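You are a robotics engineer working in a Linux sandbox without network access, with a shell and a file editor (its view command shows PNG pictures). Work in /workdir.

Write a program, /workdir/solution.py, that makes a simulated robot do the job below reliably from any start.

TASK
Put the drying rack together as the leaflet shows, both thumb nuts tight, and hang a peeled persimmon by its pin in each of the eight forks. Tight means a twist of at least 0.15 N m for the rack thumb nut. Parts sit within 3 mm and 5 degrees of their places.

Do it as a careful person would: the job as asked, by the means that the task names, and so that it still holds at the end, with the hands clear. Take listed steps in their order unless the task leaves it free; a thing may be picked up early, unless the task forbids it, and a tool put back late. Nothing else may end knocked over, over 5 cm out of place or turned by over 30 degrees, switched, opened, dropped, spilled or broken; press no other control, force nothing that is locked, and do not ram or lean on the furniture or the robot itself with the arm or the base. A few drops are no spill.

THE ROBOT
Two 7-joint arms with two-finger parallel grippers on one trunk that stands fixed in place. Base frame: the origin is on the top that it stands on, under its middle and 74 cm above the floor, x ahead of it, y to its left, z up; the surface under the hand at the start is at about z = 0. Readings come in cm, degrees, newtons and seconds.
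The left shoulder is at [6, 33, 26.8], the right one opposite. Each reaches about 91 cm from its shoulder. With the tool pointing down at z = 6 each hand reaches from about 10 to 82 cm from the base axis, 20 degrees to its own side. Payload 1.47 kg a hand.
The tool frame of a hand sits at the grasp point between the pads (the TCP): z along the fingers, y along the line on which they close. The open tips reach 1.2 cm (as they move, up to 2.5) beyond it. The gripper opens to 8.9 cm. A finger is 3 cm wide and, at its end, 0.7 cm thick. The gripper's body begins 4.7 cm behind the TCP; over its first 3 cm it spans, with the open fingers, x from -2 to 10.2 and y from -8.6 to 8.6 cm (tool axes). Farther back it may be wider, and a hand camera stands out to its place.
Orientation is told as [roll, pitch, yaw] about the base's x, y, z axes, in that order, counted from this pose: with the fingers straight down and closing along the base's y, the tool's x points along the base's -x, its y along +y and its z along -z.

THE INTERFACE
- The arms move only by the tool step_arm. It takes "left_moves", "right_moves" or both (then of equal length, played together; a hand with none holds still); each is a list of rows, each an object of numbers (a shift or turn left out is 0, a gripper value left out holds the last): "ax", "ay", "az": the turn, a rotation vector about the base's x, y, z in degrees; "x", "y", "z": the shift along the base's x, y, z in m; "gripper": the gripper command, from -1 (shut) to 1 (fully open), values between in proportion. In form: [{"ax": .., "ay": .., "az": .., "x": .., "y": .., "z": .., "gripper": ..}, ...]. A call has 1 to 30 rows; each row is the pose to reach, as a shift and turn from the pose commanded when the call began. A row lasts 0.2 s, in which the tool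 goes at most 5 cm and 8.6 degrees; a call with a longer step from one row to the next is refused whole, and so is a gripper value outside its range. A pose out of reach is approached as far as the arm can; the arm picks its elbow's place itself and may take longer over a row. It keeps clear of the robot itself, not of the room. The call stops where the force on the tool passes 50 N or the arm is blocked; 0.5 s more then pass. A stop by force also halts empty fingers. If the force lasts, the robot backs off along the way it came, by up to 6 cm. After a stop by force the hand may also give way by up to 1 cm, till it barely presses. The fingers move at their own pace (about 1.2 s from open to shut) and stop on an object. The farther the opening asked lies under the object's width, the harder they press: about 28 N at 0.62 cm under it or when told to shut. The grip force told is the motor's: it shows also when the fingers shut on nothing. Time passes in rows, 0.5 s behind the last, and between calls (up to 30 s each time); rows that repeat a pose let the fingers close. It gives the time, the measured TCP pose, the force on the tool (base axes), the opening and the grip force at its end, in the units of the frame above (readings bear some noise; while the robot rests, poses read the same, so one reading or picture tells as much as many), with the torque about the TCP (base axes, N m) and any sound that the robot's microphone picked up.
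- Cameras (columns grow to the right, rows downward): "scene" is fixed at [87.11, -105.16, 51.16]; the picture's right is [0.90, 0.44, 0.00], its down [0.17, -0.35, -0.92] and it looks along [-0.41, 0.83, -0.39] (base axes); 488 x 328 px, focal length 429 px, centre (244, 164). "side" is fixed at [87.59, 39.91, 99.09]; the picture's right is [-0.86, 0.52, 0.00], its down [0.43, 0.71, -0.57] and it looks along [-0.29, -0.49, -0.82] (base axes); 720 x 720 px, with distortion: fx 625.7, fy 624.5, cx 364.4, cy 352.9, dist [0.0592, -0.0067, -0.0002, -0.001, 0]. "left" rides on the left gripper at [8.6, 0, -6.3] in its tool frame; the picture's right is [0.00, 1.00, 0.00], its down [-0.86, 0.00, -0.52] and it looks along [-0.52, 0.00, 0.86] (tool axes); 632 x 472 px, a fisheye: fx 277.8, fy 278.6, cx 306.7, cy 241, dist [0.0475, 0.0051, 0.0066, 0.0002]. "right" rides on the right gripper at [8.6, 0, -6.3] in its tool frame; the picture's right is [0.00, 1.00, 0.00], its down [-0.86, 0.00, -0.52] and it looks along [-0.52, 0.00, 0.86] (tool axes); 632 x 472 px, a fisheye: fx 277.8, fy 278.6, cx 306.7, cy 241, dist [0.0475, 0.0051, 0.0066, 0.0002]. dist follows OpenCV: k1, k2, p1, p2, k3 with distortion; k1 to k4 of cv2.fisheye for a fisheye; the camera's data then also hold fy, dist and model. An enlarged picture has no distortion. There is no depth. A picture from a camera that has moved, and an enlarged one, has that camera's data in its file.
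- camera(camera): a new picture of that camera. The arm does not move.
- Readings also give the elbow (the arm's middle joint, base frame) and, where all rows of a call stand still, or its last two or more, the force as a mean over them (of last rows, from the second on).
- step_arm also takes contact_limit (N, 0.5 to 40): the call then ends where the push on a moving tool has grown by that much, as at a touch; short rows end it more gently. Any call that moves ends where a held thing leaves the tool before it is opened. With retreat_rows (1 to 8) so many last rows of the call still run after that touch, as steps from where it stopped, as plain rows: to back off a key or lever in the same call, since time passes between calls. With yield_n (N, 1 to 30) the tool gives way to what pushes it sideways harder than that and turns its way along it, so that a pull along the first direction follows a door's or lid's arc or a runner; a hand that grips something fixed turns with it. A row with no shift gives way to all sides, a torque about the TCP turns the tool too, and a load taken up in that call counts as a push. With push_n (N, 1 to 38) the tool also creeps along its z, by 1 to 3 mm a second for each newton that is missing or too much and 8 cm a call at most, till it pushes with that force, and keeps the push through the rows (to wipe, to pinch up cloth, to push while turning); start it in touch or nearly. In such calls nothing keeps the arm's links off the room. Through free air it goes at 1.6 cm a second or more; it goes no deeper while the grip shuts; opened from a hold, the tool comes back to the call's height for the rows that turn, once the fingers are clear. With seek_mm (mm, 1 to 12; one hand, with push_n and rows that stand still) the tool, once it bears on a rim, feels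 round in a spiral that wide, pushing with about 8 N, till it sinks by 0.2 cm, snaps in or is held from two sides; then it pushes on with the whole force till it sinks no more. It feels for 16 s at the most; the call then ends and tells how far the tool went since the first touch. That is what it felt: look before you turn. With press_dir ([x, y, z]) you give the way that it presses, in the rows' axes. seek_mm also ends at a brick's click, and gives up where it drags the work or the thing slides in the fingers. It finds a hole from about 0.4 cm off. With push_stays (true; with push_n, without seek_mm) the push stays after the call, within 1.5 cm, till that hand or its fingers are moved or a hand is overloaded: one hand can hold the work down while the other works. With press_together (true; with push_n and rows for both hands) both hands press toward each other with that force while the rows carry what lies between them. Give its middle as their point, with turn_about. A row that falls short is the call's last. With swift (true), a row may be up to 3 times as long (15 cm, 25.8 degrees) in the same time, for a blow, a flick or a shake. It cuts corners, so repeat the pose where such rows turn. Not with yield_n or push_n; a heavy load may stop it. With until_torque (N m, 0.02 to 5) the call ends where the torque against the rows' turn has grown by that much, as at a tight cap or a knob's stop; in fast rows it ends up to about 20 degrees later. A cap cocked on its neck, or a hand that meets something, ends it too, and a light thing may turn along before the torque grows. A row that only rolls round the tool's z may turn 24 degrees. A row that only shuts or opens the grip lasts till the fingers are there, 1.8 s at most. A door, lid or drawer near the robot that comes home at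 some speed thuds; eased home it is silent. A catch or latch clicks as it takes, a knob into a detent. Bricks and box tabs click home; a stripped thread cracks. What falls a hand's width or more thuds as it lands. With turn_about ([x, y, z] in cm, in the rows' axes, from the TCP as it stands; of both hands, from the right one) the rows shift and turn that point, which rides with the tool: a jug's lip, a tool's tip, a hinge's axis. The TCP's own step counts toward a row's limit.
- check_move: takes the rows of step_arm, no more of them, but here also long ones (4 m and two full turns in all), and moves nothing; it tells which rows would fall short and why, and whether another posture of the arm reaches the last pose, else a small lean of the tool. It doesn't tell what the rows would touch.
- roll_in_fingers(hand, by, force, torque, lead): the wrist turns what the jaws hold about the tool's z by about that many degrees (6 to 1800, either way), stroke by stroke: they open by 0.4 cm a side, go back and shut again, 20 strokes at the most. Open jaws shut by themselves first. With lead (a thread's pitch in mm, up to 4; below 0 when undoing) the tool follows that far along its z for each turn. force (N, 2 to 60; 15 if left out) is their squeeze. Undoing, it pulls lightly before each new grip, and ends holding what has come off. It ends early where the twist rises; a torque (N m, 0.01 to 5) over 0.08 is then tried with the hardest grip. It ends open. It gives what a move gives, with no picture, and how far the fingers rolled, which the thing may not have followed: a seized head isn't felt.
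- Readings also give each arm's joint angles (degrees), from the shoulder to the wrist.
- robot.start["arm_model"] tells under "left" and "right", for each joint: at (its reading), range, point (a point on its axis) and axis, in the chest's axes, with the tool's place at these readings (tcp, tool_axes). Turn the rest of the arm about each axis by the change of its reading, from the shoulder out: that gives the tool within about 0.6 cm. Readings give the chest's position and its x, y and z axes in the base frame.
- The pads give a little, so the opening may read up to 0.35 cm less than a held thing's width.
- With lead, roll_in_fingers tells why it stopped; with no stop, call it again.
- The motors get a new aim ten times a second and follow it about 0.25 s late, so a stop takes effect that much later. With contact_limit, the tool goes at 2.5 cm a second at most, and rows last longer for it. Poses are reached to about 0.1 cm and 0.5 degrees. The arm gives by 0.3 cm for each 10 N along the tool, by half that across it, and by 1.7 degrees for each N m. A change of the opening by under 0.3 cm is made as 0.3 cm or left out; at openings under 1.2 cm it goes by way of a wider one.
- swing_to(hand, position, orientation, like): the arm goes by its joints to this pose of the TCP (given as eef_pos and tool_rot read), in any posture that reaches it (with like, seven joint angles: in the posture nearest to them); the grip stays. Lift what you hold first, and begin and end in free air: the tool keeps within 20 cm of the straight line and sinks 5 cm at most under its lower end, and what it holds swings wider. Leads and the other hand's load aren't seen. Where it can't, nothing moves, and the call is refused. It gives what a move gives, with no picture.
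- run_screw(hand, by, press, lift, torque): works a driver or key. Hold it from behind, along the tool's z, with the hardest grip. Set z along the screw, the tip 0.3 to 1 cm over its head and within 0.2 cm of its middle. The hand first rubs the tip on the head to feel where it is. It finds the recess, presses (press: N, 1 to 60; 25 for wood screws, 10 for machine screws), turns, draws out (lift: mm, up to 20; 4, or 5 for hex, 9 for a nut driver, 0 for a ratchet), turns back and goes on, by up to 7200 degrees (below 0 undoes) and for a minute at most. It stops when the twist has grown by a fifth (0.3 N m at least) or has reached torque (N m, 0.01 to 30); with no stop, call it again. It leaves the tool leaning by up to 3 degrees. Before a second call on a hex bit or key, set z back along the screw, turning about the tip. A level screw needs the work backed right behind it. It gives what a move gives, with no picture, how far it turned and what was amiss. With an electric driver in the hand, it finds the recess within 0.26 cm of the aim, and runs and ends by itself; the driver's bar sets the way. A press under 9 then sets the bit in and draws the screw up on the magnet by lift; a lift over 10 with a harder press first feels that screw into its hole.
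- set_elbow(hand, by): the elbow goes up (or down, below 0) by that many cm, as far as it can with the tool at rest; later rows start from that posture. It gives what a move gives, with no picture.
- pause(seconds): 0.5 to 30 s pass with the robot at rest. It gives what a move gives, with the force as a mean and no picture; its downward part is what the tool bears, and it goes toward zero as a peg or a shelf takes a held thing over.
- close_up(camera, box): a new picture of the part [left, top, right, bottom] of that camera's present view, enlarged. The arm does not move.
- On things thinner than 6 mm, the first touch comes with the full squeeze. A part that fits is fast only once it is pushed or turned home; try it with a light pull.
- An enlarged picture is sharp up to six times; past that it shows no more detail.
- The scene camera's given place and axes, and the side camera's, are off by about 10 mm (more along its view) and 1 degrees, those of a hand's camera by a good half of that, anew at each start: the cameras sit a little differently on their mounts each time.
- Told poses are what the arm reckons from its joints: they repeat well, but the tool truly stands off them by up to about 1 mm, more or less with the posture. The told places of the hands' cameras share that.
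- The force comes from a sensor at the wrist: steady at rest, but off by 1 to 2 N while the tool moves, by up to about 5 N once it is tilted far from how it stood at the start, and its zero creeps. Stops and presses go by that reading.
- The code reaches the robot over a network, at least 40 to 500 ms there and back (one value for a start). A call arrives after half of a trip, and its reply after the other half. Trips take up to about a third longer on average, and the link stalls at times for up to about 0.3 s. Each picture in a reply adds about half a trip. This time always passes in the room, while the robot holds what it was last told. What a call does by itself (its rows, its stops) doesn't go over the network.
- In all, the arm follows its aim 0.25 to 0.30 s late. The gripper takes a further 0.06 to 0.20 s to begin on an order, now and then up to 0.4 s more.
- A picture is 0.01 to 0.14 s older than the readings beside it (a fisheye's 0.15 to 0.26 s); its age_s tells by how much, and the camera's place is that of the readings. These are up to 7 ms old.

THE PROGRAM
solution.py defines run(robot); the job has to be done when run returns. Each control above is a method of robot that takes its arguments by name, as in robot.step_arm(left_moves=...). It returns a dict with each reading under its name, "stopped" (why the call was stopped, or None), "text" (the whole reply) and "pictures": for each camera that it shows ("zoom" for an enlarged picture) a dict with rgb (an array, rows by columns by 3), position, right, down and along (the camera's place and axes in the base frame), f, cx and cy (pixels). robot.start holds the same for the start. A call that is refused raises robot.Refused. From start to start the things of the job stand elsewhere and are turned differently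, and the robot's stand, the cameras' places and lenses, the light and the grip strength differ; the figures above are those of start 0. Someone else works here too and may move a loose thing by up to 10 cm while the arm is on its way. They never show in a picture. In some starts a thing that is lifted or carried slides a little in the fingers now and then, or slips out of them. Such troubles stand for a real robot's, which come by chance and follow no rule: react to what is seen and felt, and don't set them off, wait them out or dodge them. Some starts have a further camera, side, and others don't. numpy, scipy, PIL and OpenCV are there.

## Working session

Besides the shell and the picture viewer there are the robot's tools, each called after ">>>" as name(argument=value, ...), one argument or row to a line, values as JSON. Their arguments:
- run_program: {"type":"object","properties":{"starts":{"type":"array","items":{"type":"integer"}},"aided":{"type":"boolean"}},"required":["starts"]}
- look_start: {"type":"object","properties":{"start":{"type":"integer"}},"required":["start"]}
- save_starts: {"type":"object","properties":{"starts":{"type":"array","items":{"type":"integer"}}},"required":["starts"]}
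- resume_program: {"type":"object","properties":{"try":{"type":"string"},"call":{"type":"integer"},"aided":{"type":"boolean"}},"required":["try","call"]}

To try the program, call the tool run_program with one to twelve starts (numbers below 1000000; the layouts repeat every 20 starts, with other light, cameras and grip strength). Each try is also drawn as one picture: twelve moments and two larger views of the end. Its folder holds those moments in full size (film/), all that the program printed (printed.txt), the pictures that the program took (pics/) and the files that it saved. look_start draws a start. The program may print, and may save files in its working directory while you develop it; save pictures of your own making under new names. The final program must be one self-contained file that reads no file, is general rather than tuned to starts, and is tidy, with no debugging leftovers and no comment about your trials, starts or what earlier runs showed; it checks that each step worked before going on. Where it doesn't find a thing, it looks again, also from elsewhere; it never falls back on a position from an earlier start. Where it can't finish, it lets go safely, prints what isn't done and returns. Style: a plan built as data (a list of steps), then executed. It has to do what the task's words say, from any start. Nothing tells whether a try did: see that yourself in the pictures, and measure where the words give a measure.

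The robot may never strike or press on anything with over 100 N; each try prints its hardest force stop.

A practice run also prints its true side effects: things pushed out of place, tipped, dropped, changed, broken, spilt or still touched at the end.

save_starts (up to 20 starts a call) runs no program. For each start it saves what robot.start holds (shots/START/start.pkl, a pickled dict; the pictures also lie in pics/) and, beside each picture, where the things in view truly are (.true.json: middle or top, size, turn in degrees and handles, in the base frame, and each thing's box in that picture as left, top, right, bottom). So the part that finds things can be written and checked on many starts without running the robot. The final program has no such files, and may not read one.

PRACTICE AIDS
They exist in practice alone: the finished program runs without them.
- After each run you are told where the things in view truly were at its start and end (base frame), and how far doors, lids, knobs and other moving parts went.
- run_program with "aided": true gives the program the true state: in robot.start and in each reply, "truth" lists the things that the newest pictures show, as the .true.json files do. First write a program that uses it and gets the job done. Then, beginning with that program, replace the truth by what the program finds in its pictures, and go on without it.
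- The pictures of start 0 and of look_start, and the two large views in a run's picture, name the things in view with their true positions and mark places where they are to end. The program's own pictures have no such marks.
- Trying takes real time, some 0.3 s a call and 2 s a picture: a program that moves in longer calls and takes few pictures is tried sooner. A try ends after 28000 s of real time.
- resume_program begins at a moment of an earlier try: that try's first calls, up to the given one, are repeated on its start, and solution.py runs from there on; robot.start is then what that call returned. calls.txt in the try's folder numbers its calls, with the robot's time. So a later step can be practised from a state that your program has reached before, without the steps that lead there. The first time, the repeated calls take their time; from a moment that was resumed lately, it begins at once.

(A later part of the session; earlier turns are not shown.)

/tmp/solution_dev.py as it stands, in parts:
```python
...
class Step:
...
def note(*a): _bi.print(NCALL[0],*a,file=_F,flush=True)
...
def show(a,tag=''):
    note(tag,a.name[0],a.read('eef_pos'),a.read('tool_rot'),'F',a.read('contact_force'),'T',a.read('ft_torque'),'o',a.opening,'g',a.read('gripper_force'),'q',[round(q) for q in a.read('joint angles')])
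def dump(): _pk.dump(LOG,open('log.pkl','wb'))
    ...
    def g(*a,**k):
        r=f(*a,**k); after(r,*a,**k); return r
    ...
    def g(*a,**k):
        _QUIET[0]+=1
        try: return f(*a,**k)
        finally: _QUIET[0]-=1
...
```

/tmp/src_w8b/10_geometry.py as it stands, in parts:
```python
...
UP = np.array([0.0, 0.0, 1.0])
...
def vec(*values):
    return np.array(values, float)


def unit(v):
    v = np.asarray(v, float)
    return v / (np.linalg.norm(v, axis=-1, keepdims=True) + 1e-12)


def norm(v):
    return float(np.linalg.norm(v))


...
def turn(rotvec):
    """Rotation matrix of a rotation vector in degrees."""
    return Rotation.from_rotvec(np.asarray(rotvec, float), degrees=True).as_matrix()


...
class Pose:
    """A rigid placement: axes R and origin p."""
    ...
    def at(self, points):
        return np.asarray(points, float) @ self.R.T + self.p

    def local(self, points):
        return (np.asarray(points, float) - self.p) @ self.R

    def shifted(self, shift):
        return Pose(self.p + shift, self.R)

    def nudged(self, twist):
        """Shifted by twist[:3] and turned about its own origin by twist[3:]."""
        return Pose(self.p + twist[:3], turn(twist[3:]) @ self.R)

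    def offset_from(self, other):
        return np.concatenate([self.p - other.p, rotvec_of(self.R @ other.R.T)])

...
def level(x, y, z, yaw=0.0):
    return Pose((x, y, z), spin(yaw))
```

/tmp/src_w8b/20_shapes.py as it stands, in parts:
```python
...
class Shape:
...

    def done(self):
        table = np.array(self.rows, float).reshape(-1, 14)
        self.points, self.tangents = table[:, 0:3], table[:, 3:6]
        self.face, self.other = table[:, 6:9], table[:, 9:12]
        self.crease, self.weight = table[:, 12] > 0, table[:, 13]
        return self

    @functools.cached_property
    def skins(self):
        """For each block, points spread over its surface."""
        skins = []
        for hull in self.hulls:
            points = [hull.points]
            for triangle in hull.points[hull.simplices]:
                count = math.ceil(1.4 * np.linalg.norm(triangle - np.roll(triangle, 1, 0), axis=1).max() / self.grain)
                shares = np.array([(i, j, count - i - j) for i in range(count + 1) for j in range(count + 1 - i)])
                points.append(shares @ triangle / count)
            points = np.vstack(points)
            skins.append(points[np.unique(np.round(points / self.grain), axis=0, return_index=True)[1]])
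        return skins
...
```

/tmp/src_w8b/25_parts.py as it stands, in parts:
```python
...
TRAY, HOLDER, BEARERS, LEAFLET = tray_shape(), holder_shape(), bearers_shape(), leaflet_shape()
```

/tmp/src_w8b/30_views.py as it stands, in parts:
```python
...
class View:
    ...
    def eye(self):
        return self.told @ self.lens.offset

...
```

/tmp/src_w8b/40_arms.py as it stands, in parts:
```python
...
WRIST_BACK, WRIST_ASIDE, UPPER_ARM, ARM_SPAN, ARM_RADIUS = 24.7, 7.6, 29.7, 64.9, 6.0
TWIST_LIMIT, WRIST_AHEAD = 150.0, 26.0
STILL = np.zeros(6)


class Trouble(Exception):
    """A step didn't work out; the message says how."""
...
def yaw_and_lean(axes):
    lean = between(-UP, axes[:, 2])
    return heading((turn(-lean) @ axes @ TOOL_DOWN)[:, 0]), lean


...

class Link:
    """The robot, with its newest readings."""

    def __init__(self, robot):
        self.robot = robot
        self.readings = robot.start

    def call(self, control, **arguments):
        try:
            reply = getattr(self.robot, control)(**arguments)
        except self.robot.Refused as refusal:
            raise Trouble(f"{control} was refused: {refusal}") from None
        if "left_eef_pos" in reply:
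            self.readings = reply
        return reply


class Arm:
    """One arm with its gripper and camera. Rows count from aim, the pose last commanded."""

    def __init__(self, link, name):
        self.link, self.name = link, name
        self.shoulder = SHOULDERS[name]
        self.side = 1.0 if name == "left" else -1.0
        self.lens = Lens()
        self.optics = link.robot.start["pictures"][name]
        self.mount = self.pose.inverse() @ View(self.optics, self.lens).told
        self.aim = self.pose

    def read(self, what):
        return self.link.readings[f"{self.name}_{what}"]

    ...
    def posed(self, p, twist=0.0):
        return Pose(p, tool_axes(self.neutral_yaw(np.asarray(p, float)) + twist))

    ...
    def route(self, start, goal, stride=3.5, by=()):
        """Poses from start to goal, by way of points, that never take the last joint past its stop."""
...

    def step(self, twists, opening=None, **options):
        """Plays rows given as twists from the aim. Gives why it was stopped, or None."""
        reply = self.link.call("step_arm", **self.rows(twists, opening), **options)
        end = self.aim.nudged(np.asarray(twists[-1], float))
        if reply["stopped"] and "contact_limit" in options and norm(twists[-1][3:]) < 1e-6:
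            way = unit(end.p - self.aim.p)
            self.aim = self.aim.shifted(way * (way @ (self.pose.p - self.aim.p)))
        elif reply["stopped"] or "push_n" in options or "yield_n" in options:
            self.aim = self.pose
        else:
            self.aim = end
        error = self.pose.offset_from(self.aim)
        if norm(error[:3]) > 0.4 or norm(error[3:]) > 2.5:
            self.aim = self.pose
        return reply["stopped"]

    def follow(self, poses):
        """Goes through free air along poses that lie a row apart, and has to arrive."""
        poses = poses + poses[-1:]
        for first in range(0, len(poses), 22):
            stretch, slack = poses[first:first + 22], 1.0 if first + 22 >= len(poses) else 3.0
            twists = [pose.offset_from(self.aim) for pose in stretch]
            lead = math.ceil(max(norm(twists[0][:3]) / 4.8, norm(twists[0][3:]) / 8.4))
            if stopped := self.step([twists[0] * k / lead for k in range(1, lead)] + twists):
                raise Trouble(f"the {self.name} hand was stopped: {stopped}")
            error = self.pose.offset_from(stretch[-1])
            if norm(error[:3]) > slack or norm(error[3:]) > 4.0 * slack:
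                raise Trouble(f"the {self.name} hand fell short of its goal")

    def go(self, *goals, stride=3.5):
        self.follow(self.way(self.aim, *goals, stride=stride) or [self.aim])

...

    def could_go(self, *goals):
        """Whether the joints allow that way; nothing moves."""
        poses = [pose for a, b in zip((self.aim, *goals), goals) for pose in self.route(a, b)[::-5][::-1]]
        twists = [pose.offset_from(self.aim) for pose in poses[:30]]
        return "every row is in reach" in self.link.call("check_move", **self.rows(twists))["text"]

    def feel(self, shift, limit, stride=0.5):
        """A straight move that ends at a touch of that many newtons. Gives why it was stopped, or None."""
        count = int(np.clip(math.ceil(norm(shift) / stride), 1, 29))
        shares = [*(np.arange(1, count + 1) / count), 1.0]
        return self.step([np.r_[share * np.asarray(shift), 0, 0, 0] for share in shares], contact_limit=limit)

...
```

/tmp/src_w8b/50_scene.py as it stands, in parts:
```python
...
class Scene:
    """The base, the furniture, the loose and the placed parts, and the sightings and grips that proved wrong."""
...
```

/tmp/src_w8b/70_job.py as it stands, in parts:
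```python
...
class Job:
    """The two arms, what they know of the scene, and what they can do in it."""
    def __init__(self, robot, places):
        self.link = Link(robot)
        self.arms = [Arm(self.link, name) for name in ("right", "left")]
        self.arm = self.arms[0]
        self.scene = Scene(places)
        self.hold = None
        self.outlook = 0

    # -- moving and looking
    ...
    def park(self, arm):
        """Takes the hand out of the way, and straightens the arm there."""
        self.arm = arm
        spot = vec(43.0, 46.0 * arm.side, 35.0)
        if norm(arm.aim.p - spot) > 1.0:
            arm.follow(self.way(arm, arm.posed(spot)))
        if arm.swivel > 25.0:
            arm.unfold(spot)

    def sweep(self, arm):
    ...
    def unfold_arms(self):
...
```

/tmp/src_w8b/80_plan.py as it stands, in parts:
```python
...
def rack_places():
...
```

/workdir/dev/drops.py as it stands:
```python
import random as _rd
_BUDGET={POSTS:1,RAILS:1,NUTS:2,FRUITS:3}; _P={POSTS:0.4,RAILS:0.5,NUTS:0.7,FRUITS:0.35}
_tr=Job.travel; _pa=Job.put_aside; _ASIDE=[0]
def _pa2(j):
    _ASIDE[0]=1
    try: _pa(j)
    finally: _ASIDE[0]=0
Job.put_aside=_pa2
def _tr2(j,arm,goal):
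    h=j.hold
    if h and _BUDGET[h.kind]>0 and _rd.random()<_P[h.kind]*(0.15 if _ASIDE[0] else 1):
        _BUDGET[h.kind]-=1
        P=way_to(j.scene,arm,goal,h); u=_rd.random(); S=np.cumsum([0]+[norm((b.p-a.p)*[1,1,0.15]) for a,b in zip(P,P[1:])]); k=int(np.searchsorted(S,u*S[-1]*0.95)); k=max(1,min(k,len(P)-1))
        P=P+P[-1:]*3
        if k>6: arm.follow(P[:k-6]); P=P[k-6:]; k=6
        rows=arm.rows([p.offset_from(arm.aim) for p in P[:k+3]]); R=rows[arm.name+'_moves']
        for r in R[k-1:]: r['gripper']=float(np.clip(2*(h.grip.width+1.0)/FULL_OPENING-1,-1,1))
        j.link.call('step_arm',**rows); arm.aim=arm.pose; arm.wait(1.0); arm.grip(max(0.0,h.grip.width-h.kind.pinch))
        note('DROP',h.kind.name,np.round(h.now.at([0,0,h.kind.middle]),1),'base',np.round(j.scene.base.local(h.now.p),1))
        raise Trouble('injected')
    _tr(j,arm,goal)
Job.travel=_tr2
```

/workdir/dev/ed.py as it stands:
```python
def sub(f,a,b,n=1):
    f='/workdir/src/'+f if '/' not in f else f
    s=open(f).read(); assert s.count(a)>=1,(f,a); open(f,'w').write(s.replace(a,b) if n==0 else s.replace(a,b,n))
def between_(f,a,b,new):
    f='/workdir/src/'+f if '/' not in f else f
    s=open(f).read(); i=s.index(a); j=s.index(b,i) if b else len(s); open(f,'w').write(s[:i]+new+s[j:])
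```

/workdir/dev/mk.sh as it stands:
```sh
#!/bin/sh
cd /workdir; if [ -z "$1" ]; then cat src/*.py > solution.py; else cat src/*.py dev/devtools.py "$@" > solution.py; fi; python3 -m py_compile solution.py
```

```bash
cd /workdir; sed -n 1,122p src/20_shapes.py | grep -n "def \|class \|self\.[a-z]* = " | head -40; sed -n 85,103p src/25_parts.py; cat dev/ed.py; cat dev/sum.sh; cat dev/lib.py
```

```text
3:def ring(radius, corners, phase=0.0):
8:def oblong(x0, x1, y0, y1):
12:def square(half):
16:def mirrored(x0, x1, y0, y1):
20:class Shape:
23:    def __init__(self, spacing, grain=0.6):
24:        self.spacing, self.grain = spacing, grain
25:        self.blocks = []
26:        self.hulls = []
27:        self.rows = []
29:    def edge(self, a, b, face, other, crease=True, weight=1.0):
36:    def line(self, polygon, z, weight=1.0, face=UP, closed=True):
42:    def block(self, corners):
47:    def prism(self, polygon, z0, z1, top=1.0, bottom=1.0, sides=1.0, creases=True):
62:    def lathe(self, profile, corners, weight=1.0):
74:    def done(self):
76:        self.points, self.tangents = table[:, 0:3], table[:, 3:6]
77:        self.face, self.other = table[:, 6:9], table[:, 9:12]
78:        self.crease, self.weight = table[:, 12] > 0, table[:, 13]
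82:    def skins(self):
96:    def cloud(self):
99:    def contains(self, point):
102:    def hides(self, eye, points, margin):
114:    def visible(self, eye):
def leaflet_front(z):
    """The leaflet leans back from its lower edge."""
    return -10.15 + z / math.tan(math.radians(60.0))


def leaflet_shape():
    shape = Shape(1.0, 1.0)
    sheet = [vec(x, leaflet_front(z), z) for x, z in ((-21, 0.6), (21, 0.6), (21, 26.5), (-21, 26.5))]
    shape.block(sheet + [vec(x, y, 0.0) for x in (-21, 21) for y in (-9.6, 9.65)])
    face = unit(np.cross(sheet[1] - sheet[0], sheet[2] - sheet[1]))
    for a, b in zip(sheet[-1:] + sheet[:2], sheet[:3]):
        shape.edge(a, b, face, face)
    return shape.done()


BASE, POST, RAIL, NUT, FRUIT = base_shape(), post_shape(), rail_shape(), nut_shape(), fruit_shape()
TRAY, HOLDER, BEARERS, LEAFLET = tray_shape(), holder_shape(), bearers_shape(), leaflet_shape()


def sub(f,a,b,n=1):
    f='/workdir/src/'+f if '/' not in f else f
    s=open(f).read(); assert s.count(a)>=1,(f,a); open(f,'w').write(s.replace(a,b) if n==0 else s.replace(a,b,n))
def between_(f,a,b,new):
    f='/workdir/src/'+f if '/' not in f else f
    s=open(f).read(); i=s.index(a); j=s.index(b,i) if b else len(s); open(f,'w').write(s[:i]+new+s[j:])
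#!/bin/bash
for d in $(ls -d /workdir/runs/$1_start* | sort -t t -k3 -n); do echo "== $(basename $d) $(grep -c CONFIRMED $d/log.txt) conf; $(tail -1 $d/log.txt)"; grep -E "PRINT|heard|Error" $d/log.txt | sed -E 's/PRINT //; s/stopped in row [0-9]+ \((left|right) hand\): //; s/; the commanded pose.*//; s/a persimmon at //; s/ +\[step_arm\]//' | awk '{n=$1; $1=""; if($0==p){c++}else{if(p!="")print f,p,(c>1?"x"c:""); p=$0;c=1;f=n}} END{print f,p,(c>1?"x"c:"")}' | grep -v "The rack is built" | cut -c1-130 | head -${2:-12}; done
import glob,pickle,sys,os
sys.path.insert(0,'/workdir/dev')
for _f in sorted(glob.glob('/workdir/src/*.py')):
    exec(compile(open(_f).read(),_f,'exec'))
from mont import mont
np.set_printoptions(suppress=True,precision=3,linewidth=200)
def loadlog(run,start='*'):
    L=pickle.load(open(glob.glob(f'/workdir/runs/{run:03d}_start{start}/log.pkl')[0],'rb')); out={}
    for n,c,r,st in L:
        p=dict(list(r['pictures'].values())[0]); p['cam']=c; p['n']=n; p['st']=st; p['zoom']='zoom' in r['pictures']; p['truth']=r.get('truth'); out[n]=p
        if 'png' in p: p['rgb']=cv2.imdecode(p.pop('png'),1)
    return out
def draw(view,items,im=None,sc=1):
    if im is None: im=cv2.resize(view.rgb[:,:,::-1],None,fx=sc,fy=sc,interpolation=cv2.INTER_CUBIC).copy()
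    for shape,pose in items:
        i=shape.visible(pose.local(view.eye.p)); P=pose.at(shape.points[i]); P=P[view.clear(P)]
        for u in (view.project(P)+0.5)*sc-0.5: cv2.circle(im,(int(round(u[0]*16)),int(round(u[1]*16))),14,(255,255,0),-1,cv2.LINE_AA,4)
    return im
def paramfit(build,par,free,pose,V,spans=(0.3,0.2,0.12,0.1),dof=(0,1,5)):
    from scipy.optimize import least_squares
    from scipy.spatial import cKDTree
    par=dict(par)
    for span in spans:
        s=build(**par); T=cKDTree(s.points); S=[]
        for v in V:
            p,n,w=Traces(v,s,pose,span).planes()
            if len(p): S.append((v,T.query(p)[1],n,w))
        D=[]
        for k in free:
            for e in (1e-4,-1e-4):
                q=build(**{**par,k:par[k]+e})
                if len(q.points)==len(s.points): D.append((q.points-s.points)/e); break
        D=np.array(D)
        def tw(x):
            t=np.zeros(6); t[list(dof)]=x[:len(dof)]; return t
        def res(x):
            P=pose.nudged(tw(x)).at(s.points+np.tensordot(x[len(dof):],D,1))
            return np.concatenate([(v.eye.local(P[i])*n).sum(1)*np.sqrt(w) for v,i,n,w in S]+[x*0.01])
        r=least_squares(res,np.zeros(len(dof)+len(free)),loss='cauchy',f_scale=0.025)
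        pose=pose.nudged(tw(r.x))
        for k,d in zip(free,r.x[len(dof):]): par[k]+=d
    print({k:round(float(par[k]),3) for k in free},pose.p,round(pose.yaw,2),'med',np.median(abs(r.fun)).round(4),len(r.fun))
    return par,pose

def toolpose(d,c): return Pose(d[c+'_eef_pos'],Rotation.from_euler('xyz',d[c+'_tool_rot'],degrees=True).as_matrix()@TOOL_DOWN)
def mkview(p,lens): return View(p,lens,[(hand_screen(round(p['st'][p['cam']+'_opening'],1)),toolpose(p['st'],p['cam']))])
def loadfits(run,start): return pickle.load(open(f'/workdir/runs/{run:03d}_start{start}/fits.pkl','rb'))
def lenses(run,start):
    F=[f for f in loadfits(run,start) if f[1]=='lens'][-2:]; out={}
    for c,f in zip(('left','right'),F): out[c]=Lens(); out[c].offset=Pose(f[2],f[3])
    return out
```

```bash
cd /workdir; cat > /tmp/e1.py <<'E'
exec(open('/workdir/dev/ed.py').read())
f='40_arms.py'
sub(f,'''TWIST_LIMIT, WRIST_AHEAD = 150.0, 26.0
''','''TWIST_LIMIT, WRIST_AHEAD = 150.0, 26.0
EASY_GAP, LEAST_GAP = 8.3, 7.4
''')
sub(f,'''class Link:
''','''def in_rows(start, poses):
    """The poses, with more between those that lie farther apart than a row goes."""
    rows = []
    for a, b in zip([start, *poses], poses):
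        twist = b.offset_from(a)
        count = math.ceil(max(norm(twist[:3]) / 4.8, norm(twist[3:]) / 8.4))
        rows += [a.nudged(twist * k / count) for k in range(1, count)] + [b]
    return rows


class Skeleton:
    """An arm's chain of joints, to foresee where its links go."""

    def __init__(self, start, name):
        self.model = start["arm_model"][name]
        self.chest = Pose(start["chest position"], np.transpose(start["chest axes"]))

    def joints(self, angles):
        """The points and axes of the joints, and the tool's pose."""
        model, frame, points, axes = self.model, self.chest, [], []
        for angle, point, axis in zip(angles - model["at"], np.array(model["point"]), unit(model["axis"])):
            points.append(frame.at(point))
            axes.append(frame.R @ axis)
            frame = frame @ Pose(point, turn(angle * axis)) @ Pose(-point)
        return np.array(points), np.array(axes), frame @ Pose(model["tcp"], np.transpose(model["tool_axes"]))

    def links(self, angles, poses):
        """Yields points from shoulder to wrist, now and at each tool pose, with the joints turning no more than they must."""
        angles = np.array(angles, float)
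        points, axes, tool = self.joints(angles)
        for pose in [tool, *poses]:
            for _ in range(2):
                rates = np.vstack([np.radians(np.cross(axes, tool.p - points)).T, axes.T])
                angles += rates.T @ np.linalg.solve(rates @ rates.T + 1e-4 * np.eye(6), pose.offset_from(tool))
                points, axes, tool = self.joints(angles)
            bend = points[4] - axes[4] * ((points[4] - points[3]) @ axes[4])
            corners = np.array([*points[1:4], bend, points[4], points[6]])
            yield np.linspace(corners[:-1], corners[1:], 12).reshape(-1, 3)


class Link:
''')
sub(f,'''    def __init__(self, link, name):
        self.link, self.name = link, name
''','''    def __init__(self, link, name, leaflets):
        self.link, self.name, self.leaflets = link, name, leaflets
        self.skeleton = Skeleton(link.robot.start, name)
''')
between_(f,'''    def step(self, twists''','''        reply = self.link.call("step_arm"''','''    def clear_rows(self, poses, gap):
        """How many of the poses the arm passes before a link draws nearer to the leaflet than that."""
        if not self.leaflets:
            return len(poses)
        now, *ahead = (min(LEAFLET.tree.query(leaflet.local(links))[0].min() for leaflet in self.leaflets)
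                       for links in self.skeleton.links(self.read("joint angles"), poses))
        return next((row for row, left in enumerate(ahead) if left < min(gap, now - 0.2)), len(poses))

    def raise_elbow(self):
        self.link.call("set_elbow", hand=self.name, by=20.0)

    def step(self, twists, opening=None, **options):
        """Plays rows given as twists from the aim, with the elbow up if it has to be. Gives why it was stopped, or None."""
        poses = [self.aim.nudged(np.asarray(twist, float)) for twist in twists]
        if self.clear_rows(poses, EASY_GAP) < len(poses):
            self.raise_elbow()
            if self.clear_rows(poses, LEAST_GAP) < len(poses):
                raise Trouble(f"the {self.name} arm would touch the leaflet")
''')
sub(f,'''        end = self.aim.nudged(np.asarray(twists[-1], float))
        if reply["stopped"] and "contact_limit" in options and norm(twists[-1][3:]) < 1e-6:
            way = unit(end.p - self.aim.p)
''','''        if reply["stopped"] and "contact_limit" in options and norm(twists[-1][3:]) < 1e-6:
            way = unit(poses[-1].p - self.aim.p)
''')
sub(f,'''            self.aim = end
''','''            self.aim = poses[-1]
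''')
between_(f,'''    def follow(self, poses):''','''    def go(self''','''    def follow(self, poses):
        """Goes through free air along the poses, and has to arrive."""
        poses = in_rows(self.aim, poses)
        while poses:
            count = max(4, self.clear_rows(poses[:22], EASY_GAP))
            stretch, poses = in_rows(self.aim, poses[:count]), poses[count:]
            rest, slack = ([], 3.0) if poses else (stretch[-1:], 1.0)
            if stopped := self.step([pose.offset_from(self.aim) for pose in stretch + rest]):
                raise Trouble(f"the {self.name} hand was stopped: {stopped}")
            error = self.pose.offset_from(stretch[-1])
            if norm(error[:3]) > slack or norm(error[3:]) > 4.0 * slack:
                raise Trouble(f"the {self.name} hand fell short of its goal")

''')
between_(f,'''    def could_go(''','''    def feel(''','''    def could_go(self, *goals):
        """Whether the joints and the leaflet allow that way; nothing moves."""
        legs = [self.route(a, b) for a, b in zip((self.aim, *goals), goals)]
        poses = [pose for leg in legs for pose in leg]
        twists = [pose.offset_from(self.aim) for leg in legs for pose in leg[::-5][::-1]]
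        return ("every row is in reach" in self.link.call("check_move", **self.rows(twists[:30]))["text"]
                and self.clear_rows(poses, LEAST_GAP) == len(poses))

''')
sub('70_job.py','''        self.arms = [Arm(self.link, name) for name in ("right", "left")]
        self.arm = self.arms[0]
        self.scene = Scene(places)
''','''        self.scene = Scene(places)
        self.arms = [Arm(self.link, name, self.scene.leaflets) for name in ("right", "left")]
        self.arm = self.arms[0]
''')
E
python3 /tmp/e1.py; sed -n 70,104p src/20_shapes.py
```

```text
            self.edge(rings[k, i], ahead[k, i], faces[k][i], faces[k + 1][i], False, weight)
            if k + 1 < len(profile):
                self.edge(rings[k, i], rings[k + 1, i], sides[k, i - 1], sides[k, i], False, weight)

    def done(self):
        table = np.array(self.rows, float).reshape(-1, 14)
        self.points, self.tangents = table[:, 0:3], table[:, 3:6]
        self.face, self.other = table[:, 6:9], table[:, 9:12]
        self.crease, self.weight = table[:, 12] > 0, table[:, 13]
        return self

    def skins(self):
        """For each block, points spread over its surface."""
        skins = []
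        for hull in self.hulls:
            points = [hull.points]
            for triangle in hull.points[hull.simplices]:
                count = math.ceil(1.4 * np.linalg.norm(triangle - np.roll(triangle, 1, 0), axis=1).max() / self.grain)
                shares = np.array([(i, j, count - i - j) for i in range(count + 1) for j in range(count + 1 - i)])
                points.append(shares @ triangle / count)
            points = np.vstack(points)
            skins.append(points[np.unique(np.round(points / self.grain), axis=0, return_index=True)[1]])
        return skins

    def cloud(self):
        return np.vstack(self.skins)

    def contains(self, point):
        return any((planes[:, :3] @ point + planes[:, 3] < 0.0).all() for planes in self.blocks)

    def hides(self, eye, points, margin):
        """Which sight lines from the eye to the points pass through a block grown by margin."""
        hidden = np.zeros(len(points), bool)
```

```bash
cd /workdir; cat > /tmp/e2.py <<'E'
exec(open('/workdir/dev/ed.py').read())
sub('20_shapes.py','''    def contains(self, point):''','''    @functools.cached_property
    def tree(self):
        return cKDTree(self.cloud)

    def contains(self, point):''')
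E
python3 /tmp/e2.py
cat > dev/elbow.py <<'E'
def run(robot):
    job=Job(robot,rack_places()); job.unfold_arms(); a=job.arms[0]; L=level(24,-8,0,90); job.scene.leaflets.append(L)
    def gap(): return LEAFLET.tree.query(L.local(next(a.skeleton.links(a.read('joint angles'),[]))))[0].min().round(1)
    def st(t): show(a,t); note('   gap',gap(),'elbow',a.read('elbow'),'err',a.pose.offset_from(a.aim))
    _re=Arm.raise_elbow
    def re(s): st('before'); _re(s); st('raised')
    Arm.raise_elbow=re
    def tr(f,*x):
        try: f(*x)
        except Trouble as t: note('TROUBLE',t)
    st('start')
    tr(a.go,a.posed([48,18,24])); st('cross')
    tr(a.go,a.posed([48,18,14])); st('low')
    tr(a.go,a.posed([48,18,24],-100)); st('twist')
    tr(a.go,a.posed([48,18,24],100)); st('twist')
    out=unit((vec(48,28,0)-a.shoulder)*[1,1,0]); ax=np.cross(out,UP)
    for tw in (0,60,-60):
      for lean in (30,60):
        p=a.posed([48,28,12],tw); g=Pose(p.p,turn(lean*ax)@p.R)
        note('could',tw,lean,a.could_go(g.shifted(12*UP),g))
        tr(a.go,g.shifted(12*UP),g); st(f'lean {tw} {lean}')
        tr(a.go,g.shifted(14*UP)); 
    tr(a.go,a.posed([43,-46,35])); st('park')
    a.raise_elbow()
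    tr(a.go,a.posed([43,-46,35],-100))
    tr(a.step,[a.aim.nudged(np.r_[0,0,0,0,0,8.0*k]).offset_from(a.aim) for k in range(1,26)]); st('wrap')
    dump()
E
dev/mk.sh dev/elbow.py
```

```text
(no output)
```

>>> run_program(
  starts=[15],
)

```text
start 15: the program ran to its end; ended at 97 s after 40 calls; force stops 0; side effects: none; picture: runs/037_start15/film.png
truly, at the start (base frame, cm): drying rack base middle [54.0, -8.3, 2.4], turned 91.0 degrees; rack post middle [41.5, -42.5, 7.1], turned 90.0 degrees; rack post middle [41.5, -33.5, 7.1], turned 90.0 degrees; fork rail middle [52.5, 27.1, 2.3], turned -177.0 degrees; peeled persimmon middle [62.5, -46.2, 3.8], turned 90.0 degrees; peeled persimmon middle [65.7, -36.3, 3.8], turned 165.0 degrees; peeled persimmon middle [67.1, -21.7, 3.3], turned 102.0 degrees; peeled persimmon middle [53.5, -46.2, 3.8], turned -159.0 degrees; peeled persimmon middle [53.5, -38.0, 3.8], turned -122.0 degrees; peeled persimmon middle [53.5, -29.8, 3.8], turned -85.0 degrees; peeled persimmon middle [63.7, 15.7, 3.8], turned -45.0 degrees; peeled persimmon middle [55.2, 15.3, 3.8], turned -8.0 degrees; rack thumb nut middle [45.9, 10.8, 1.5], turned 96.0 degrees; rack thumb nut middle [40.5, 10.5, 1.5], turned 116.0 degrees; fork rail tray middle [52.8, 22.1, 0.8], turned 93.0 degrees; drying rack leaflet middle [24.0, -8.0, 13.3], turned 90.0 degrees
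truly, at the end (base frame, cm): drying rack base middle [54.0, -8.3, 2.4], turned 91.0 degrees; rack post middle [41.5, -42.5, 7.1], turned 90.0 degrees; rack post middle [41.5, -33.5, 7.1], turned 90.0 degrees; fork rail middle [52.5, 27.1, 2.3], turned -177.0 degrees; peeled persimmon middle [62.5, -46.2, 3.8], turned 90.0 degrees; peeled persimmon middle [65.7, -36.3, 3.8], turned 165.0 degrees; peeled persimmon middle [67.1, -21.7, 3.3], turned 102.0 degrees; peeled persimmon middle [53.5, -46.2, 3.8], turned -159.0 degrees; peeled persimmon middle [53.5, -38.0, 3.8], turned -122.0 degrees; peeled persimmon middle [53.5, -29.8, 3.8], turned -85.0 degrees; peeled persimmon middle [63.7, 15.7, 3.8], turned -45.0 degrees; peeled persimmon middle [55.2, 15.3, 3.8], turned -8.0 degrees; rack thumb nut middle [45.9, 10.8, 1.5], turned 96.0 degrees; rack thumb nut middle [40.5, 10.5, 1.5], turned 116.0 degrees; patchwork cloth middle [32.0, 48.3, 2.4], its own corners [[31.7, 49.5, 0.6], [35.0, 59.9, 0.6], [29.1, 44.7, 3.1], [35.2, 43.0, 1.4]], 15% lying open; flat bamboo basket middle [34.5, 49.5, 1.8], turned 90.0 degrees
```

```bash
cd /workdir; cut -c1-230 runs/037_start15/log.txt
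```

```text
10 start r [43.04, -46.02, 35.03] [-0.2, -0.2, 160.7] F [0.2, 0.3, 0.0] T [-0.04, 0.03, 0.0] o 8.88 g 0.1 q [-18, -16, -1, 114, 0, 83, 0]
10    gap 13.3 elbow [2.9, -32.11, 56.4] err [0. 0. 0. 0. 0. 0.]
11 cross r [47.96, 18.03, 23.96] [0.3, 0.2, -129.6] F [0.4, 0.1, 0.0] T [-0.02, 0.06, 0.0] o 8.88 g 0.1 q [36, 44, 29, 55, -20, 85, 9]
11    gap 10.3 elbow [23.8, -17.0, 44.49] err [-0.04  0.03 -0.04 -0.04 -0.36 -0.13]
12 low r [47.88, 17.99, 13.94] [0.3, 0.1, -129.6] F [0.5, -0.1, -0.1] T [0.01, 0.08, 0.0] o 8.88 g 0.1 q [32, 46, 30, 69, -23, 70, 12]
12    gap 9.9 elbow [25.21, -17.79, 43.7] err [-0.12 -0.01 -0.06 -0.11 -0.3  -0.13]
13 twist r [47.95, 18.01, 24.0] [0.1, 0.1, 130.6] F [0.2, 0.3, -0.1] T [-0.04, 0.03, -0.01] o 8.88 g 0.1 q [44, 43, 12, 54, -8, 84, 104]
13    gap 10.9 elbow [22.21, -15.71, 44.81] err [-0.05  0.01  0.   -0.14  0.01  0.07]
15 twist r [47.96, 18.03, 23.96] [0.2, 0.3, -29.6] F [0.4, 0.0, -0.2] T [0.0, 0.06, 0.01] o 8.88 g 0.1 q [30, 48, 43, 54, -30, 87, -87]
15    gap 9.5 elbow [25.39, -17.91, 43.52] err [-0.04  0.03 -0.04  0.32  0.16 -0.13]
16    [check_move] every row is in reach
16 could 0 30 True
18 lean 0 30 r [48.04, 28.05, 11.98] [0.3, 30.2, -124.7] F [0.2, 0.0, -0.3] T [0.02, 0.0, 0.01] o 8.88 g 0.0 q [38, 45, 22, 85, -33, 25, 21]
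18    gap 10.3 elbow [24.0, -16.7, 44.11] err [ 0.04  0.05 -0.02  0.02 -0.33 -0.3 ]
20    [check_move] every row is in reach
20 could 0 60 True
21 lean 0 60 r [47.92, 28.02, 12.05] [0.3, 60.3, -124.4] F [0.3, 0.3, -0.3] T [-0.01, -0.02, 0.01] o 8.88 g 0.1 q [75, 51, -33, 101, -25, -33, 43]
21    gap 11.1 elbow [15.21, -8.89, 41.71] err [-0.08  0.02  0.05  0.16 -0.29 -0.11]
23    [check_move] every row is in reach
23 could 60 30 True
24 lean 60 30 r [47.95, 28.03, 11.95] [26.9, 14.7, -60.9] F [0.3, 0.1, -0.1] T [-0.01, 0.02, 0.02] o 8.88 g 0.0 q [28, 49, 36, 84, -48, 29, -31]
24    gap 9.3 elbow [26.6, -18.61, 42.69] err [-0.05  0.03 -0.05  0.35 -0.18  0.13]
26    [check_move] every row is in reach
26 could 60 60 True
27 lean 60 60 r [48.0, 28.0, 12.01] [56.6, 25.7, -50.6] F [0.4, 0.8, -0.1] T [-0.05, 0.0, -0.02] o 8.88 g 0.0 q [25, 49, 35, 87, -146, 14, 62]
27    gap 9.1 elbow [27.51, -19.81, 42.69] err [ 0.    0.    0.01  0.2  -0.18 -0.08]
29    [check_move] every row is in reach
29 could -60 30 True
31 lean -60 30 r [47.91, 28.03, 12.0] [-26.3, 14.5, 171.9] F [0.0, 0.2, -0.4] T [-0.01, -0.03, -0.01] o 8.88 g 0.1 q [41, 44, 18, 85, -26, 24, 76]
31    gap 10.6 elbow [23.01, -16.0, 44.4] err [-0.09  0.03  0.   -0.26  0.01 -0.18]
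33    [check_move] every row is in reach
33 could -60 60 True
34 lean -60 60 r [47.97, 27.99, 11.95] [-56.2, 25.6, 161.3] F [0.6, 0.2, 0.0] T [-0.02, 0.02, 0.05] o 8.88 g 0.2 q [73, 50, -28, 101, -22, -32, 97]
34    gap 11.3 elbow [15.9, -9.5, 42.21] err [-0.03 -0.01 -0.05 -0.08  0.09 -0.3 ]
37 park r [42.94, -46.0, 34.94] [0.2, 0.0, 160.4] F [0.5, 0.0, -0.4] T [0.0, 0.06, 0.0] o 8.88 g 0.0 q [-112, 47, 124, 111, -38, 98, 36]
37    gap 13.3 elbow [2.59, -52.69, 48.8] err [-0.06  0.   -0.06 -0.19  0.07 -0.24]
37 before r [42.94, -46.0, 34.94] [0.2, 0.0, 160.4] F [0.5, 0.0, -0.4] T [0.0, 0.06, 0.0] o 8.88 g 0.0 q [-112, 47, 124, 111, -38, 98, 36]
37    gap 13.3 elbow [2.59, -52.69, 48.8] err [-0.06  0.   -0.06 -0.19  0.07 -0.24]
38    [set_elbow] right hand out of reach, approached as far as the arm can: row 1
38 raised r [42.97, -45.95, 34.86] [0.3, 0.0, 160.5] F [0.1, 0.3, 0.1] T [-0.04, 0.02, 0.0] o 8.88 g 0.1 q [-150, 23, 141, 114, -15, 85, 14]
38    gap 13.3 elbow [0.99, -39.69, 55.4] err [-0.03  0.05 -0.14 -0.28  0.1  -0.14]
40 wrap r [42.93, -45.97, 34.89] [0.3, 0.4, -99.1] F [-0.2, 0.1, 0.2] T [-0.01, -0.01, -0.01] o 8.88 g 0.1 q [-104, 58, 125, 110, -46, 105, -58]
40    gap 13.3 elbow [4.7, -56.5, 45.1] err [-0.07  0.03 -0.11  0.35 -0.36  0.26]
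```

```bash
cd /workdir; cat > /tmp/e3.py <<'E'
exec(open('/workdir/dev/ed.py').read())
sub('70_job.py','''        if arm.swivel > 25.0:
''','''        if arm.swivel > 25.0:
            arm.raise_elbow()
''')
between_('/workdir/dev/elbow.py',"    tr(a.go,a.posed([48,18,14]))","    dump()",'''    g=a.skeleton.joints(np.array([3.3,65.1,63.2,109.9,10.5,-11.1,-76.9]))[2]; note('goal',g.p,yaw_and_lean(g.R),a.twist(g))
    g=g.shifted(4*UP)
    for k in range(2):
        tr(a.go,a.posed([48,18,24],120)); st('twist')
        tr(a.go,a.posed([48,18,24],-20)); st('twist')
        tr(a.go,a.posed([48,18,24],140)); st('twist')
        note('could',a.could_go(g.shifted(12*UP),g))
        tr(a.go,g.shifted(12*UP),g); st('lean')
        tr(a.feel,-3*UP,3.0); st('feel')
        tr(a.go,g.shifted(14*UP)); st('up')
        for p in ([48,36,14],[52,30,6],[42,34,6]):
            h=Pose(p,g.R); note('could',p,a.could_go(h.shifted(12*UP),h)); tr(a.go,h.shifted(12*UP),h); st('far'); tr(a.go,h.shifted(14*UP))
    tr(a.go,a.posed([43,-46,35])); st('park')
    job.park(a); st('parked')
''')
E
python3 /tmp/e3.py; dev/mk.sh dev/elbow.py
```

```text
(no output)
```

>>> run_program(
  starts=[15],
)

```text
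start 15: the program ran to its end; ended at 120 s after 52 calls; force stops 0; side effects: none; picture: runs/038_start15/film.png
truly, at the start (base frame, cm): drying rack base middle [54.0, -8.3, 2.4], turned 91.0 degrees; rack post middle [41.5, -42.5, 7.1], turned 90.0 degrees; rack post middle [41.5, -33.5, 7.1], turned 90.0 degrees; fork rail middle [52.5, 27.1, 2.3], turned -177.0 degrees; peeled persimmon middle [62.5, -46.2, 3.8], turned 90.0 degrees; peeled persimmon middle [65.7, -36.3, 3.8], turned 165.0 degrees; peeled persimmon middle [67.1, -21.7, 3.3], turned 102.0 degrees; peeled persimmon middle [53.5, -46.2, 3.8], turned -159.0 degrees; peeled persimmon middle [53.5, -38.0, 3.8], turned -122.0 degrees; peeled persimmon middle [53.5, -29.8, 3.8], turned -85.0 degrees; peeled persimmon middle [63.7, 15.7, 3.8], turned -45.0 degrees; peeled persimmon middle [55.2, 15.3, 3.8], turned -8.0 degrees; rack thumb nut middle [45.9, 10.8, 1.5], turned 96.0 degrees; rack thumb nut middle [40.5, 10.5, 1.5], turned 116.0 degrees; fork rail tray middle [52.8, 22.1, 0.8], turned 93.0 degrees; drying rack leaflet middle [24.0, -8.0, 13.3], turned 90.0 degrees
truly, at the end (base frame, cm): drying rack base middle [54.0, -8.3, 2.4], turned 91.0 degrees; rack post middle [41.5, -42.5, 7.1], turned 90.0 degrees; rack post middle [41.5, -33.5, 7.1], turned 90.0 degrees; fork rail middle [52.5, 27.1, 2.3], turned -177.0 degrees; peeled persimmon middle [62.5, -46.2, 3.8], turned 90.0 degrees; peeled persimmon middle [65.7, -36.3, 3.8], turned 165.0 degrees; peeled persimmon middle [67.1, -21.7, 3.3], turned 102.0 degrees; peeled persimmon middle [53.5, -46.2, 3.8], turned -159.0 degrees; peeled persimmon middle [53.5, -38.0, 3.8], turned -122.0 degrees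; peeled persimmon middle [53.5, -29.8, 3.8], turned -85.0 degrees; peeled persimmon middle [63.7, 15.7, 3.8], turned -45.0 degrees; peeled persimmon middle [55.2, 15.3, 3.8], turned -8.0 degrees; rack thumb nut middle [45.9, 10.8, 1.5], turned 96.0 degrees; rack thumb nut middle [40.5, 10.5, 1.5], turned 116.0 degrees; patchwork cloth middle [32.0, 48.3, 2.4], its own corners [[31.7, 49.5, 0.6], [35.0, 59.9, 0.6], [29.1, 44.7, 3.1], [35.2, 43.0, 1.4]], 15% lying open; flat bamboo basket middle [34.5, 49.5, 1.8], turned 90.0 degrees
```

```bash
cd /workdir; cut -c1-230 runs/038_start15/log.txt
```

```text
10 start r [42.98, -46.03, 35.01] [-0.1, 0.1, 160.7] F [0.0, 0.3, -0.1] T [-0.04, 0.01, 0.0] o 8.88 g 0.2 q [-19, -17, -1, 114, 0, 83, 0]
10    gap 13.3 elbow [2.79, -31.99, 56.43] err [0.01 0.   0.   0.   0.   0.  ]
11 cross r [47.98, 18.05, 23.97] [0.1, -0.1, -129.5] F [0.1, 0.2, 0.1] T [-0.03, 0.0, 0.01] o 8.88 g 0.1 q [36, 45, 29, 53, -20, 86, 8]
11    gap 10.2 elbow [23.88, -16.81, 44.21] err [-0.02  0.05 -0.03 -0.14 -0.01 -0.03]
11 goal [41.73 26.71 10.16] (-90.04228389070074, array([60.14, -0.62,  0.  ])) 30.855515157649393
12 twist r [48.03, 17.99, 23.94] [0.0, 0.0, -9.3] F [0.1, -0.1, -0.2] T [0.01, 0.01, 0.0] o 8.88 g 0.0 q [28, 50, 47, 53, -34, 88, -106]
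12    gap 9.2 elbow [25.9, -17.99, 43.11] err [ 0.03 -0.01 -0.06 -0.   -0.    0.17]
13 twist r [48.03, 17.98, 24.01] [0.0, -0.2, -149.6] F [0.4, -0.2, 0.0] T [0.03, 0.07, 0.0] o 8.88 g 0.0 q [37, 45, 27, 54, -18, 85, 28]
13    gap 10.3 elbow [23.71, -16.7, 44.3] err [ 0.03 -0.02  0.01 -0.1   0.17 -0.13]
14 twist r [48.06, 18.01, 23.99] [0.3, 0.0, 10.6] F [-0.2, 0.0, -0.1] T [0.0, -0.03, 0.01] o 8.88 g 0.0 q [27, 50, 50, 53, -36, 89, -126]
14    gap 9.0 elbow [26.19, -18.21, 42.9] err [ 0.06  0.01 -0.01  0.29  0.05  0.07]
15    [check_move] every row is in reach
15 could True
17 before r [41.8, 26.78, 17.14] [0.6, 59.9, -89.7] F [0.9, 0.5, 0.3] T [-0.08, 0.05, 0.12] o 8.88 g 0.1 q [1, 55, 64, 111, -2, -6, -57]
17    gap 8.5 elbow [31.4, -27.8, 41.51] err [ 0.07  0.07 -0.02 -0.24  0.18  0.1 ]
18    [set_elbow] right hand out of reach, approached as far as the arm can: row 1
18 raised r [41.82, 26.75, 17.19] [0.7, 59.9, -89.6] F [1.1, 0.6, 0.0] T [-0.06, 0.08, 0.14] o 8.88 g 0.1 q [35, 32, 24, 101, 93, 21, -123]
18    gap 11.9 elbow [20.71, -20.08, 49.21] err [ 0.09  0.04  0.03 -0.24  0.13  0.11]
19 lean r [41.78, 26.74, 14.16] [0.9, 60.1, -89.4] F [0.6, 0.4, 0.0] T [-0.05, 0.03, 0.08] o 8.88 g 0.0 q [35, 35, 24, 100, 98, 21, -130]
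19    gap 11.4 elbow [21.92, -19.41, 47.99] err [ 0.05  0.03  0.   -0.04  0.03  0.14]
20 feel r [41.77, 26.73, 11.15] [0.9, 60.1, -89.5] F [0.9, 0.8, 0.4] T [-0.12, 0.05, 0.13] o 8.88 g 0.0 q [35, 39, 24, 99, 102, 22, -136]
20    gap 11.0 elbow [22.89, -18.6, 46.6] err [ 0.04  0.02 -0.01 -0.04  0.03  0.04]
21 up r [41.8, 26.72, 28.16] [0.9, 60.1, -89.5] F [0.8, 0.8, 0.0] T [-0.07, 0.05, 0.09] o 8.88 g 0.0 q [36, 21, 22, 102, 76, 24, -100]
21    gap 12.8 elbow [16.9, -22.6, 52.51] err [ 0.07  0.01  0.   -0.04  0.03  0.04]
22    [check_move] every row is in reach
22 could [48, 36, 14] True
23 far r [48.03, 35.99, 13.98] [0.9, 60.1, -89.5] F [0.7, 0.7, -0.2] T [-0.03, 0.04, 0.1] o 8.88 g 0.1 q [42, 55, 22, 70, 68, 20, -102]
23    gap 9.2 elbow [24.7, -13.59, 39.5] err [ 0.03 -0.01 -0.02 -0.04  0.03  0.04]
25    [check_move] every row is in reach
25 could [52, 30, 6] True
26 before r [52.07, 30.03, 12.0] [0.9, 60.1, -89.5] F [0.9, 0.5, 0.2] T [-0.08, 0.07, 0.13] o 8.88 g 0.1 q [34, 53, 23, 77, 72, 24, -111]
26    gap 8.8 elbow [26.82, -16.69, 40.5] err [ 0.07  0.03  0.   -0.04  0.03  0.04]
27    [set_elbow] right hand out of reach, approached as far as the arm can: row 1
27 raised r [52.06, 30.05, 12.05] [0.9, 60.1, -89.5] F [0.8, 0.3, 0.1] T [-0.04, 0.05, 0.1] o 8.88 g 0.1 q [42, 51, 10, 76, 82, 30, -113]
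27    gap 9.7 elbow [24.9, -15.02, 41.1] err [ 0.06  0.05  0.05 -0.04  0.03  0.04]
28 far r [52.06, 30.04, 5.99] [0.9, 60.1, -89.5] F [0.9, 0.6, -0.3] T [-0.02, 0.06, 0.12] o 8.88 g 0.2 q [42, 58, 10, 73, 87, 30, -120]
28    gap 8.7 elbow [26.0, -13.91, 37.79] err [ 0.06  0.04 -0.01 -0.04  0.03  0.04]
30    [check_move] every row is in reach
30 could [42, 34, 6] True
31 far r [42.02, 34.03, 5.98] [0.9, 60.1, -89.6] F [0.5, 0.6, 0.3] T [-0.09, 0.03, 0.07] o 8.88 g 0.0 q [48, 54, 16, 80, 102, 20, -132]
31    gap 9.9 elbow [22.91, -12.3, 40.01] err [ 0.02  0.03 -0.02 -0.04  0.03 -0.06]
34 twist r [48.07, 18.03, 23.96] [0.1, 0.2, -9.6] F [0.0, 0.1, 0.2] T [0.0, 0.0, 0.01] o 8.88 g 0.1 q [56, 43, -11, 54, 8, 84, -123]
34    gap 11.6 elbow [20.0, -13.8, 44.8] err [ 0.07  0.03 -0.04  0.13  0.18 -0.13]
35 twist r [48.03, 18.05, 24.0] [-0.1, -0.1, -149.6] F [-0.2, 0.2, 0.2] T [-0.02, -0.03, 0.0] o 8.88 g 0.0 q [66, 46, -31, 54, 22, 86, 11]
35    gap 12.0 elbow [18.2, -12.11, 44.09] err [ 0.03  0.05  0.    0.04  0.14 -0.13]
36 twist r [48.03, 18.0, 23.98] [0.0, -0.3, 10.4] F [0.1, 0.3, 0.0] T [-0.04, 0.01, 0.0] o 8.88 g 0.0 q [54, 42, -7, 55, 4, 83, -142]
36    gap 11.6 elbow [20.17, -14.3, 45.09] err [ 0.03  0.   -0.02  0.05 -0.3  -0.13]
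37    [check_move] every row is in reach
37 could True
39 lean r [41.77, 26.72, 14.07] [0.5, 59.9, -90.2] F [0.6, 0.6, 0.1] T [-0.08, 0.03, 0.08] o 8.88 g 0.1 q [49, 33, 6, 101, 103, 28, -128]
39    gap 12.1 elbow [18.9, -17.3, 48.6] err [ 0.04  0.01 -0.09 -0.24  0.23 -0.31]
40 feel r [41.76, 26.75, 11.15] [0.5, 59.9, -90.2] F [0.8, 0.5, -0.2] T [-0.03, 0.05, 0.11] o 8.88 g 0.2 q [49, 36, 7, 100, 107, 29, -133]
40    gap 11.8 elbow [19.79, -16.4, 47.31] err [ 0.03  0.04 -0.01 -0.24  0.23 -0.31]
41 up r [41.79, 26.72, 28.15] [0.5, 59.8, -90.2] F [0.7, 0.6, 0.1] T [-0.06, 0.05, 0.1] o 8.88 g 0.1 q [50, 20, 5, 101, 81, 28, -100]
41    gap 13.0 elbow [15.11, -21.41, 52.6] err [ 0.06  0.01 -0.01 -0.34  0.23 -0.31]
42    [check_move] every row is in reach
42 could [48, 36, 14] True
43 far r [48.04, 36.03, 13.93] [0.6, 60.1, -90.0] F [0.4, 0.6, 0.1] T [-0.06, 0.02, 0.05] o 8.88 g 0.1 q [50, 54, 8, 70, 81, 26, -105]
43    gap 10.1 elbow [22.6, -12.09, 40.0] err [ 0.04  0.03 -0.07 -0.04  0.18 -0.2 ]
45    [check_move] every row is in reach
45 could [52, 30, 6] True
46 far r [52.01, 30.02, 5.93] [0.6, 60.1, -90.0] F [0.8, 0.6, -0.1] T [-0.03, 0.05, 0.11] o 8.88 g 0.1 q [43, 58, 9, 73, 89, 31, -120]
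46    gap 8.8 elbow [25.82, -13.69, 37.91] err [ 0.01  0.02 -0.07 -0.04  0.18 -0.2 ]
48    [check_move] every row is in reach
48 could [42, 34, 6] True
49 far r [42.07, 34.03, 5.96] [0.7, 60.1, -89.9] F [0.6, 0.6, -0.2] T [-0.03, 0.04, 0.08] o 8.88 g 0.0 q [50, 53, 11, 80, 104, 23, -131]
49    gap 10.2 elbow [22.08, -11.79, 40.1] err [ 0.07  0.03 -0.04 -0.04  0.13 -0.19]
52 park r [43.06, -45.98, 35.0] [0.0, -0.3, 160.8] F [-0.1, 0.3, -0.1] T [-0.05, 0.0, 0.0] o 8.88 g 0.0 q [4, -17, -20, 114, -6, 83, 5]
52    gap 13.3 elbow [2.11, -35.1, 56.22] err [0.06 0.02 0.   0.1  0.28 0.16]
52 parked r [43.06, -45.98, 35.0] [0.0, -0.3, 160.8] F [-0.1, 0.3, -0.1] T [-0.05, 0.0, 0.0] o 8.88 g 0.0 q [4, -17, -20, 114, -6, 83, 5]
52    gap 13.3 elbow [2.11, -35.1, 56.22] err [0.06 0.02 0.   0.1  0.28 0.16]
```

```bash
cd /workdir; cat >> dev/trace.py <<'E'
def _gap(a): return min([LEAFLET.tree.query(L.local(next(a.skeleton.links(a.read('joint angles'),[]))))[0].min() for L in a.leaflets],default=99)
_re=Arm.raise_elbow
def _re2(a):
    g=_gap(a); _re(a); note('ELBOW',a.name,f'{g:.1f}->{_gap(a):.1f}',a.pose.p,np.round(a.read('joint angles')))
Arm.raise_elbow=_re2
_stp=Arm.step
def _stp2(a,*x,**k):
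    r=_stp(a,*x,**k)
    if _gap(a)<8.0: note('NEAR',a.name,f'{_gap(a):.1f}',a.pose.p,np.round(a.read('joint angles')))
    return r
Arm.step=_stp2
E
dev/mk.sh dev/trace.py dev/drops.py
```

```text
(no output)
```

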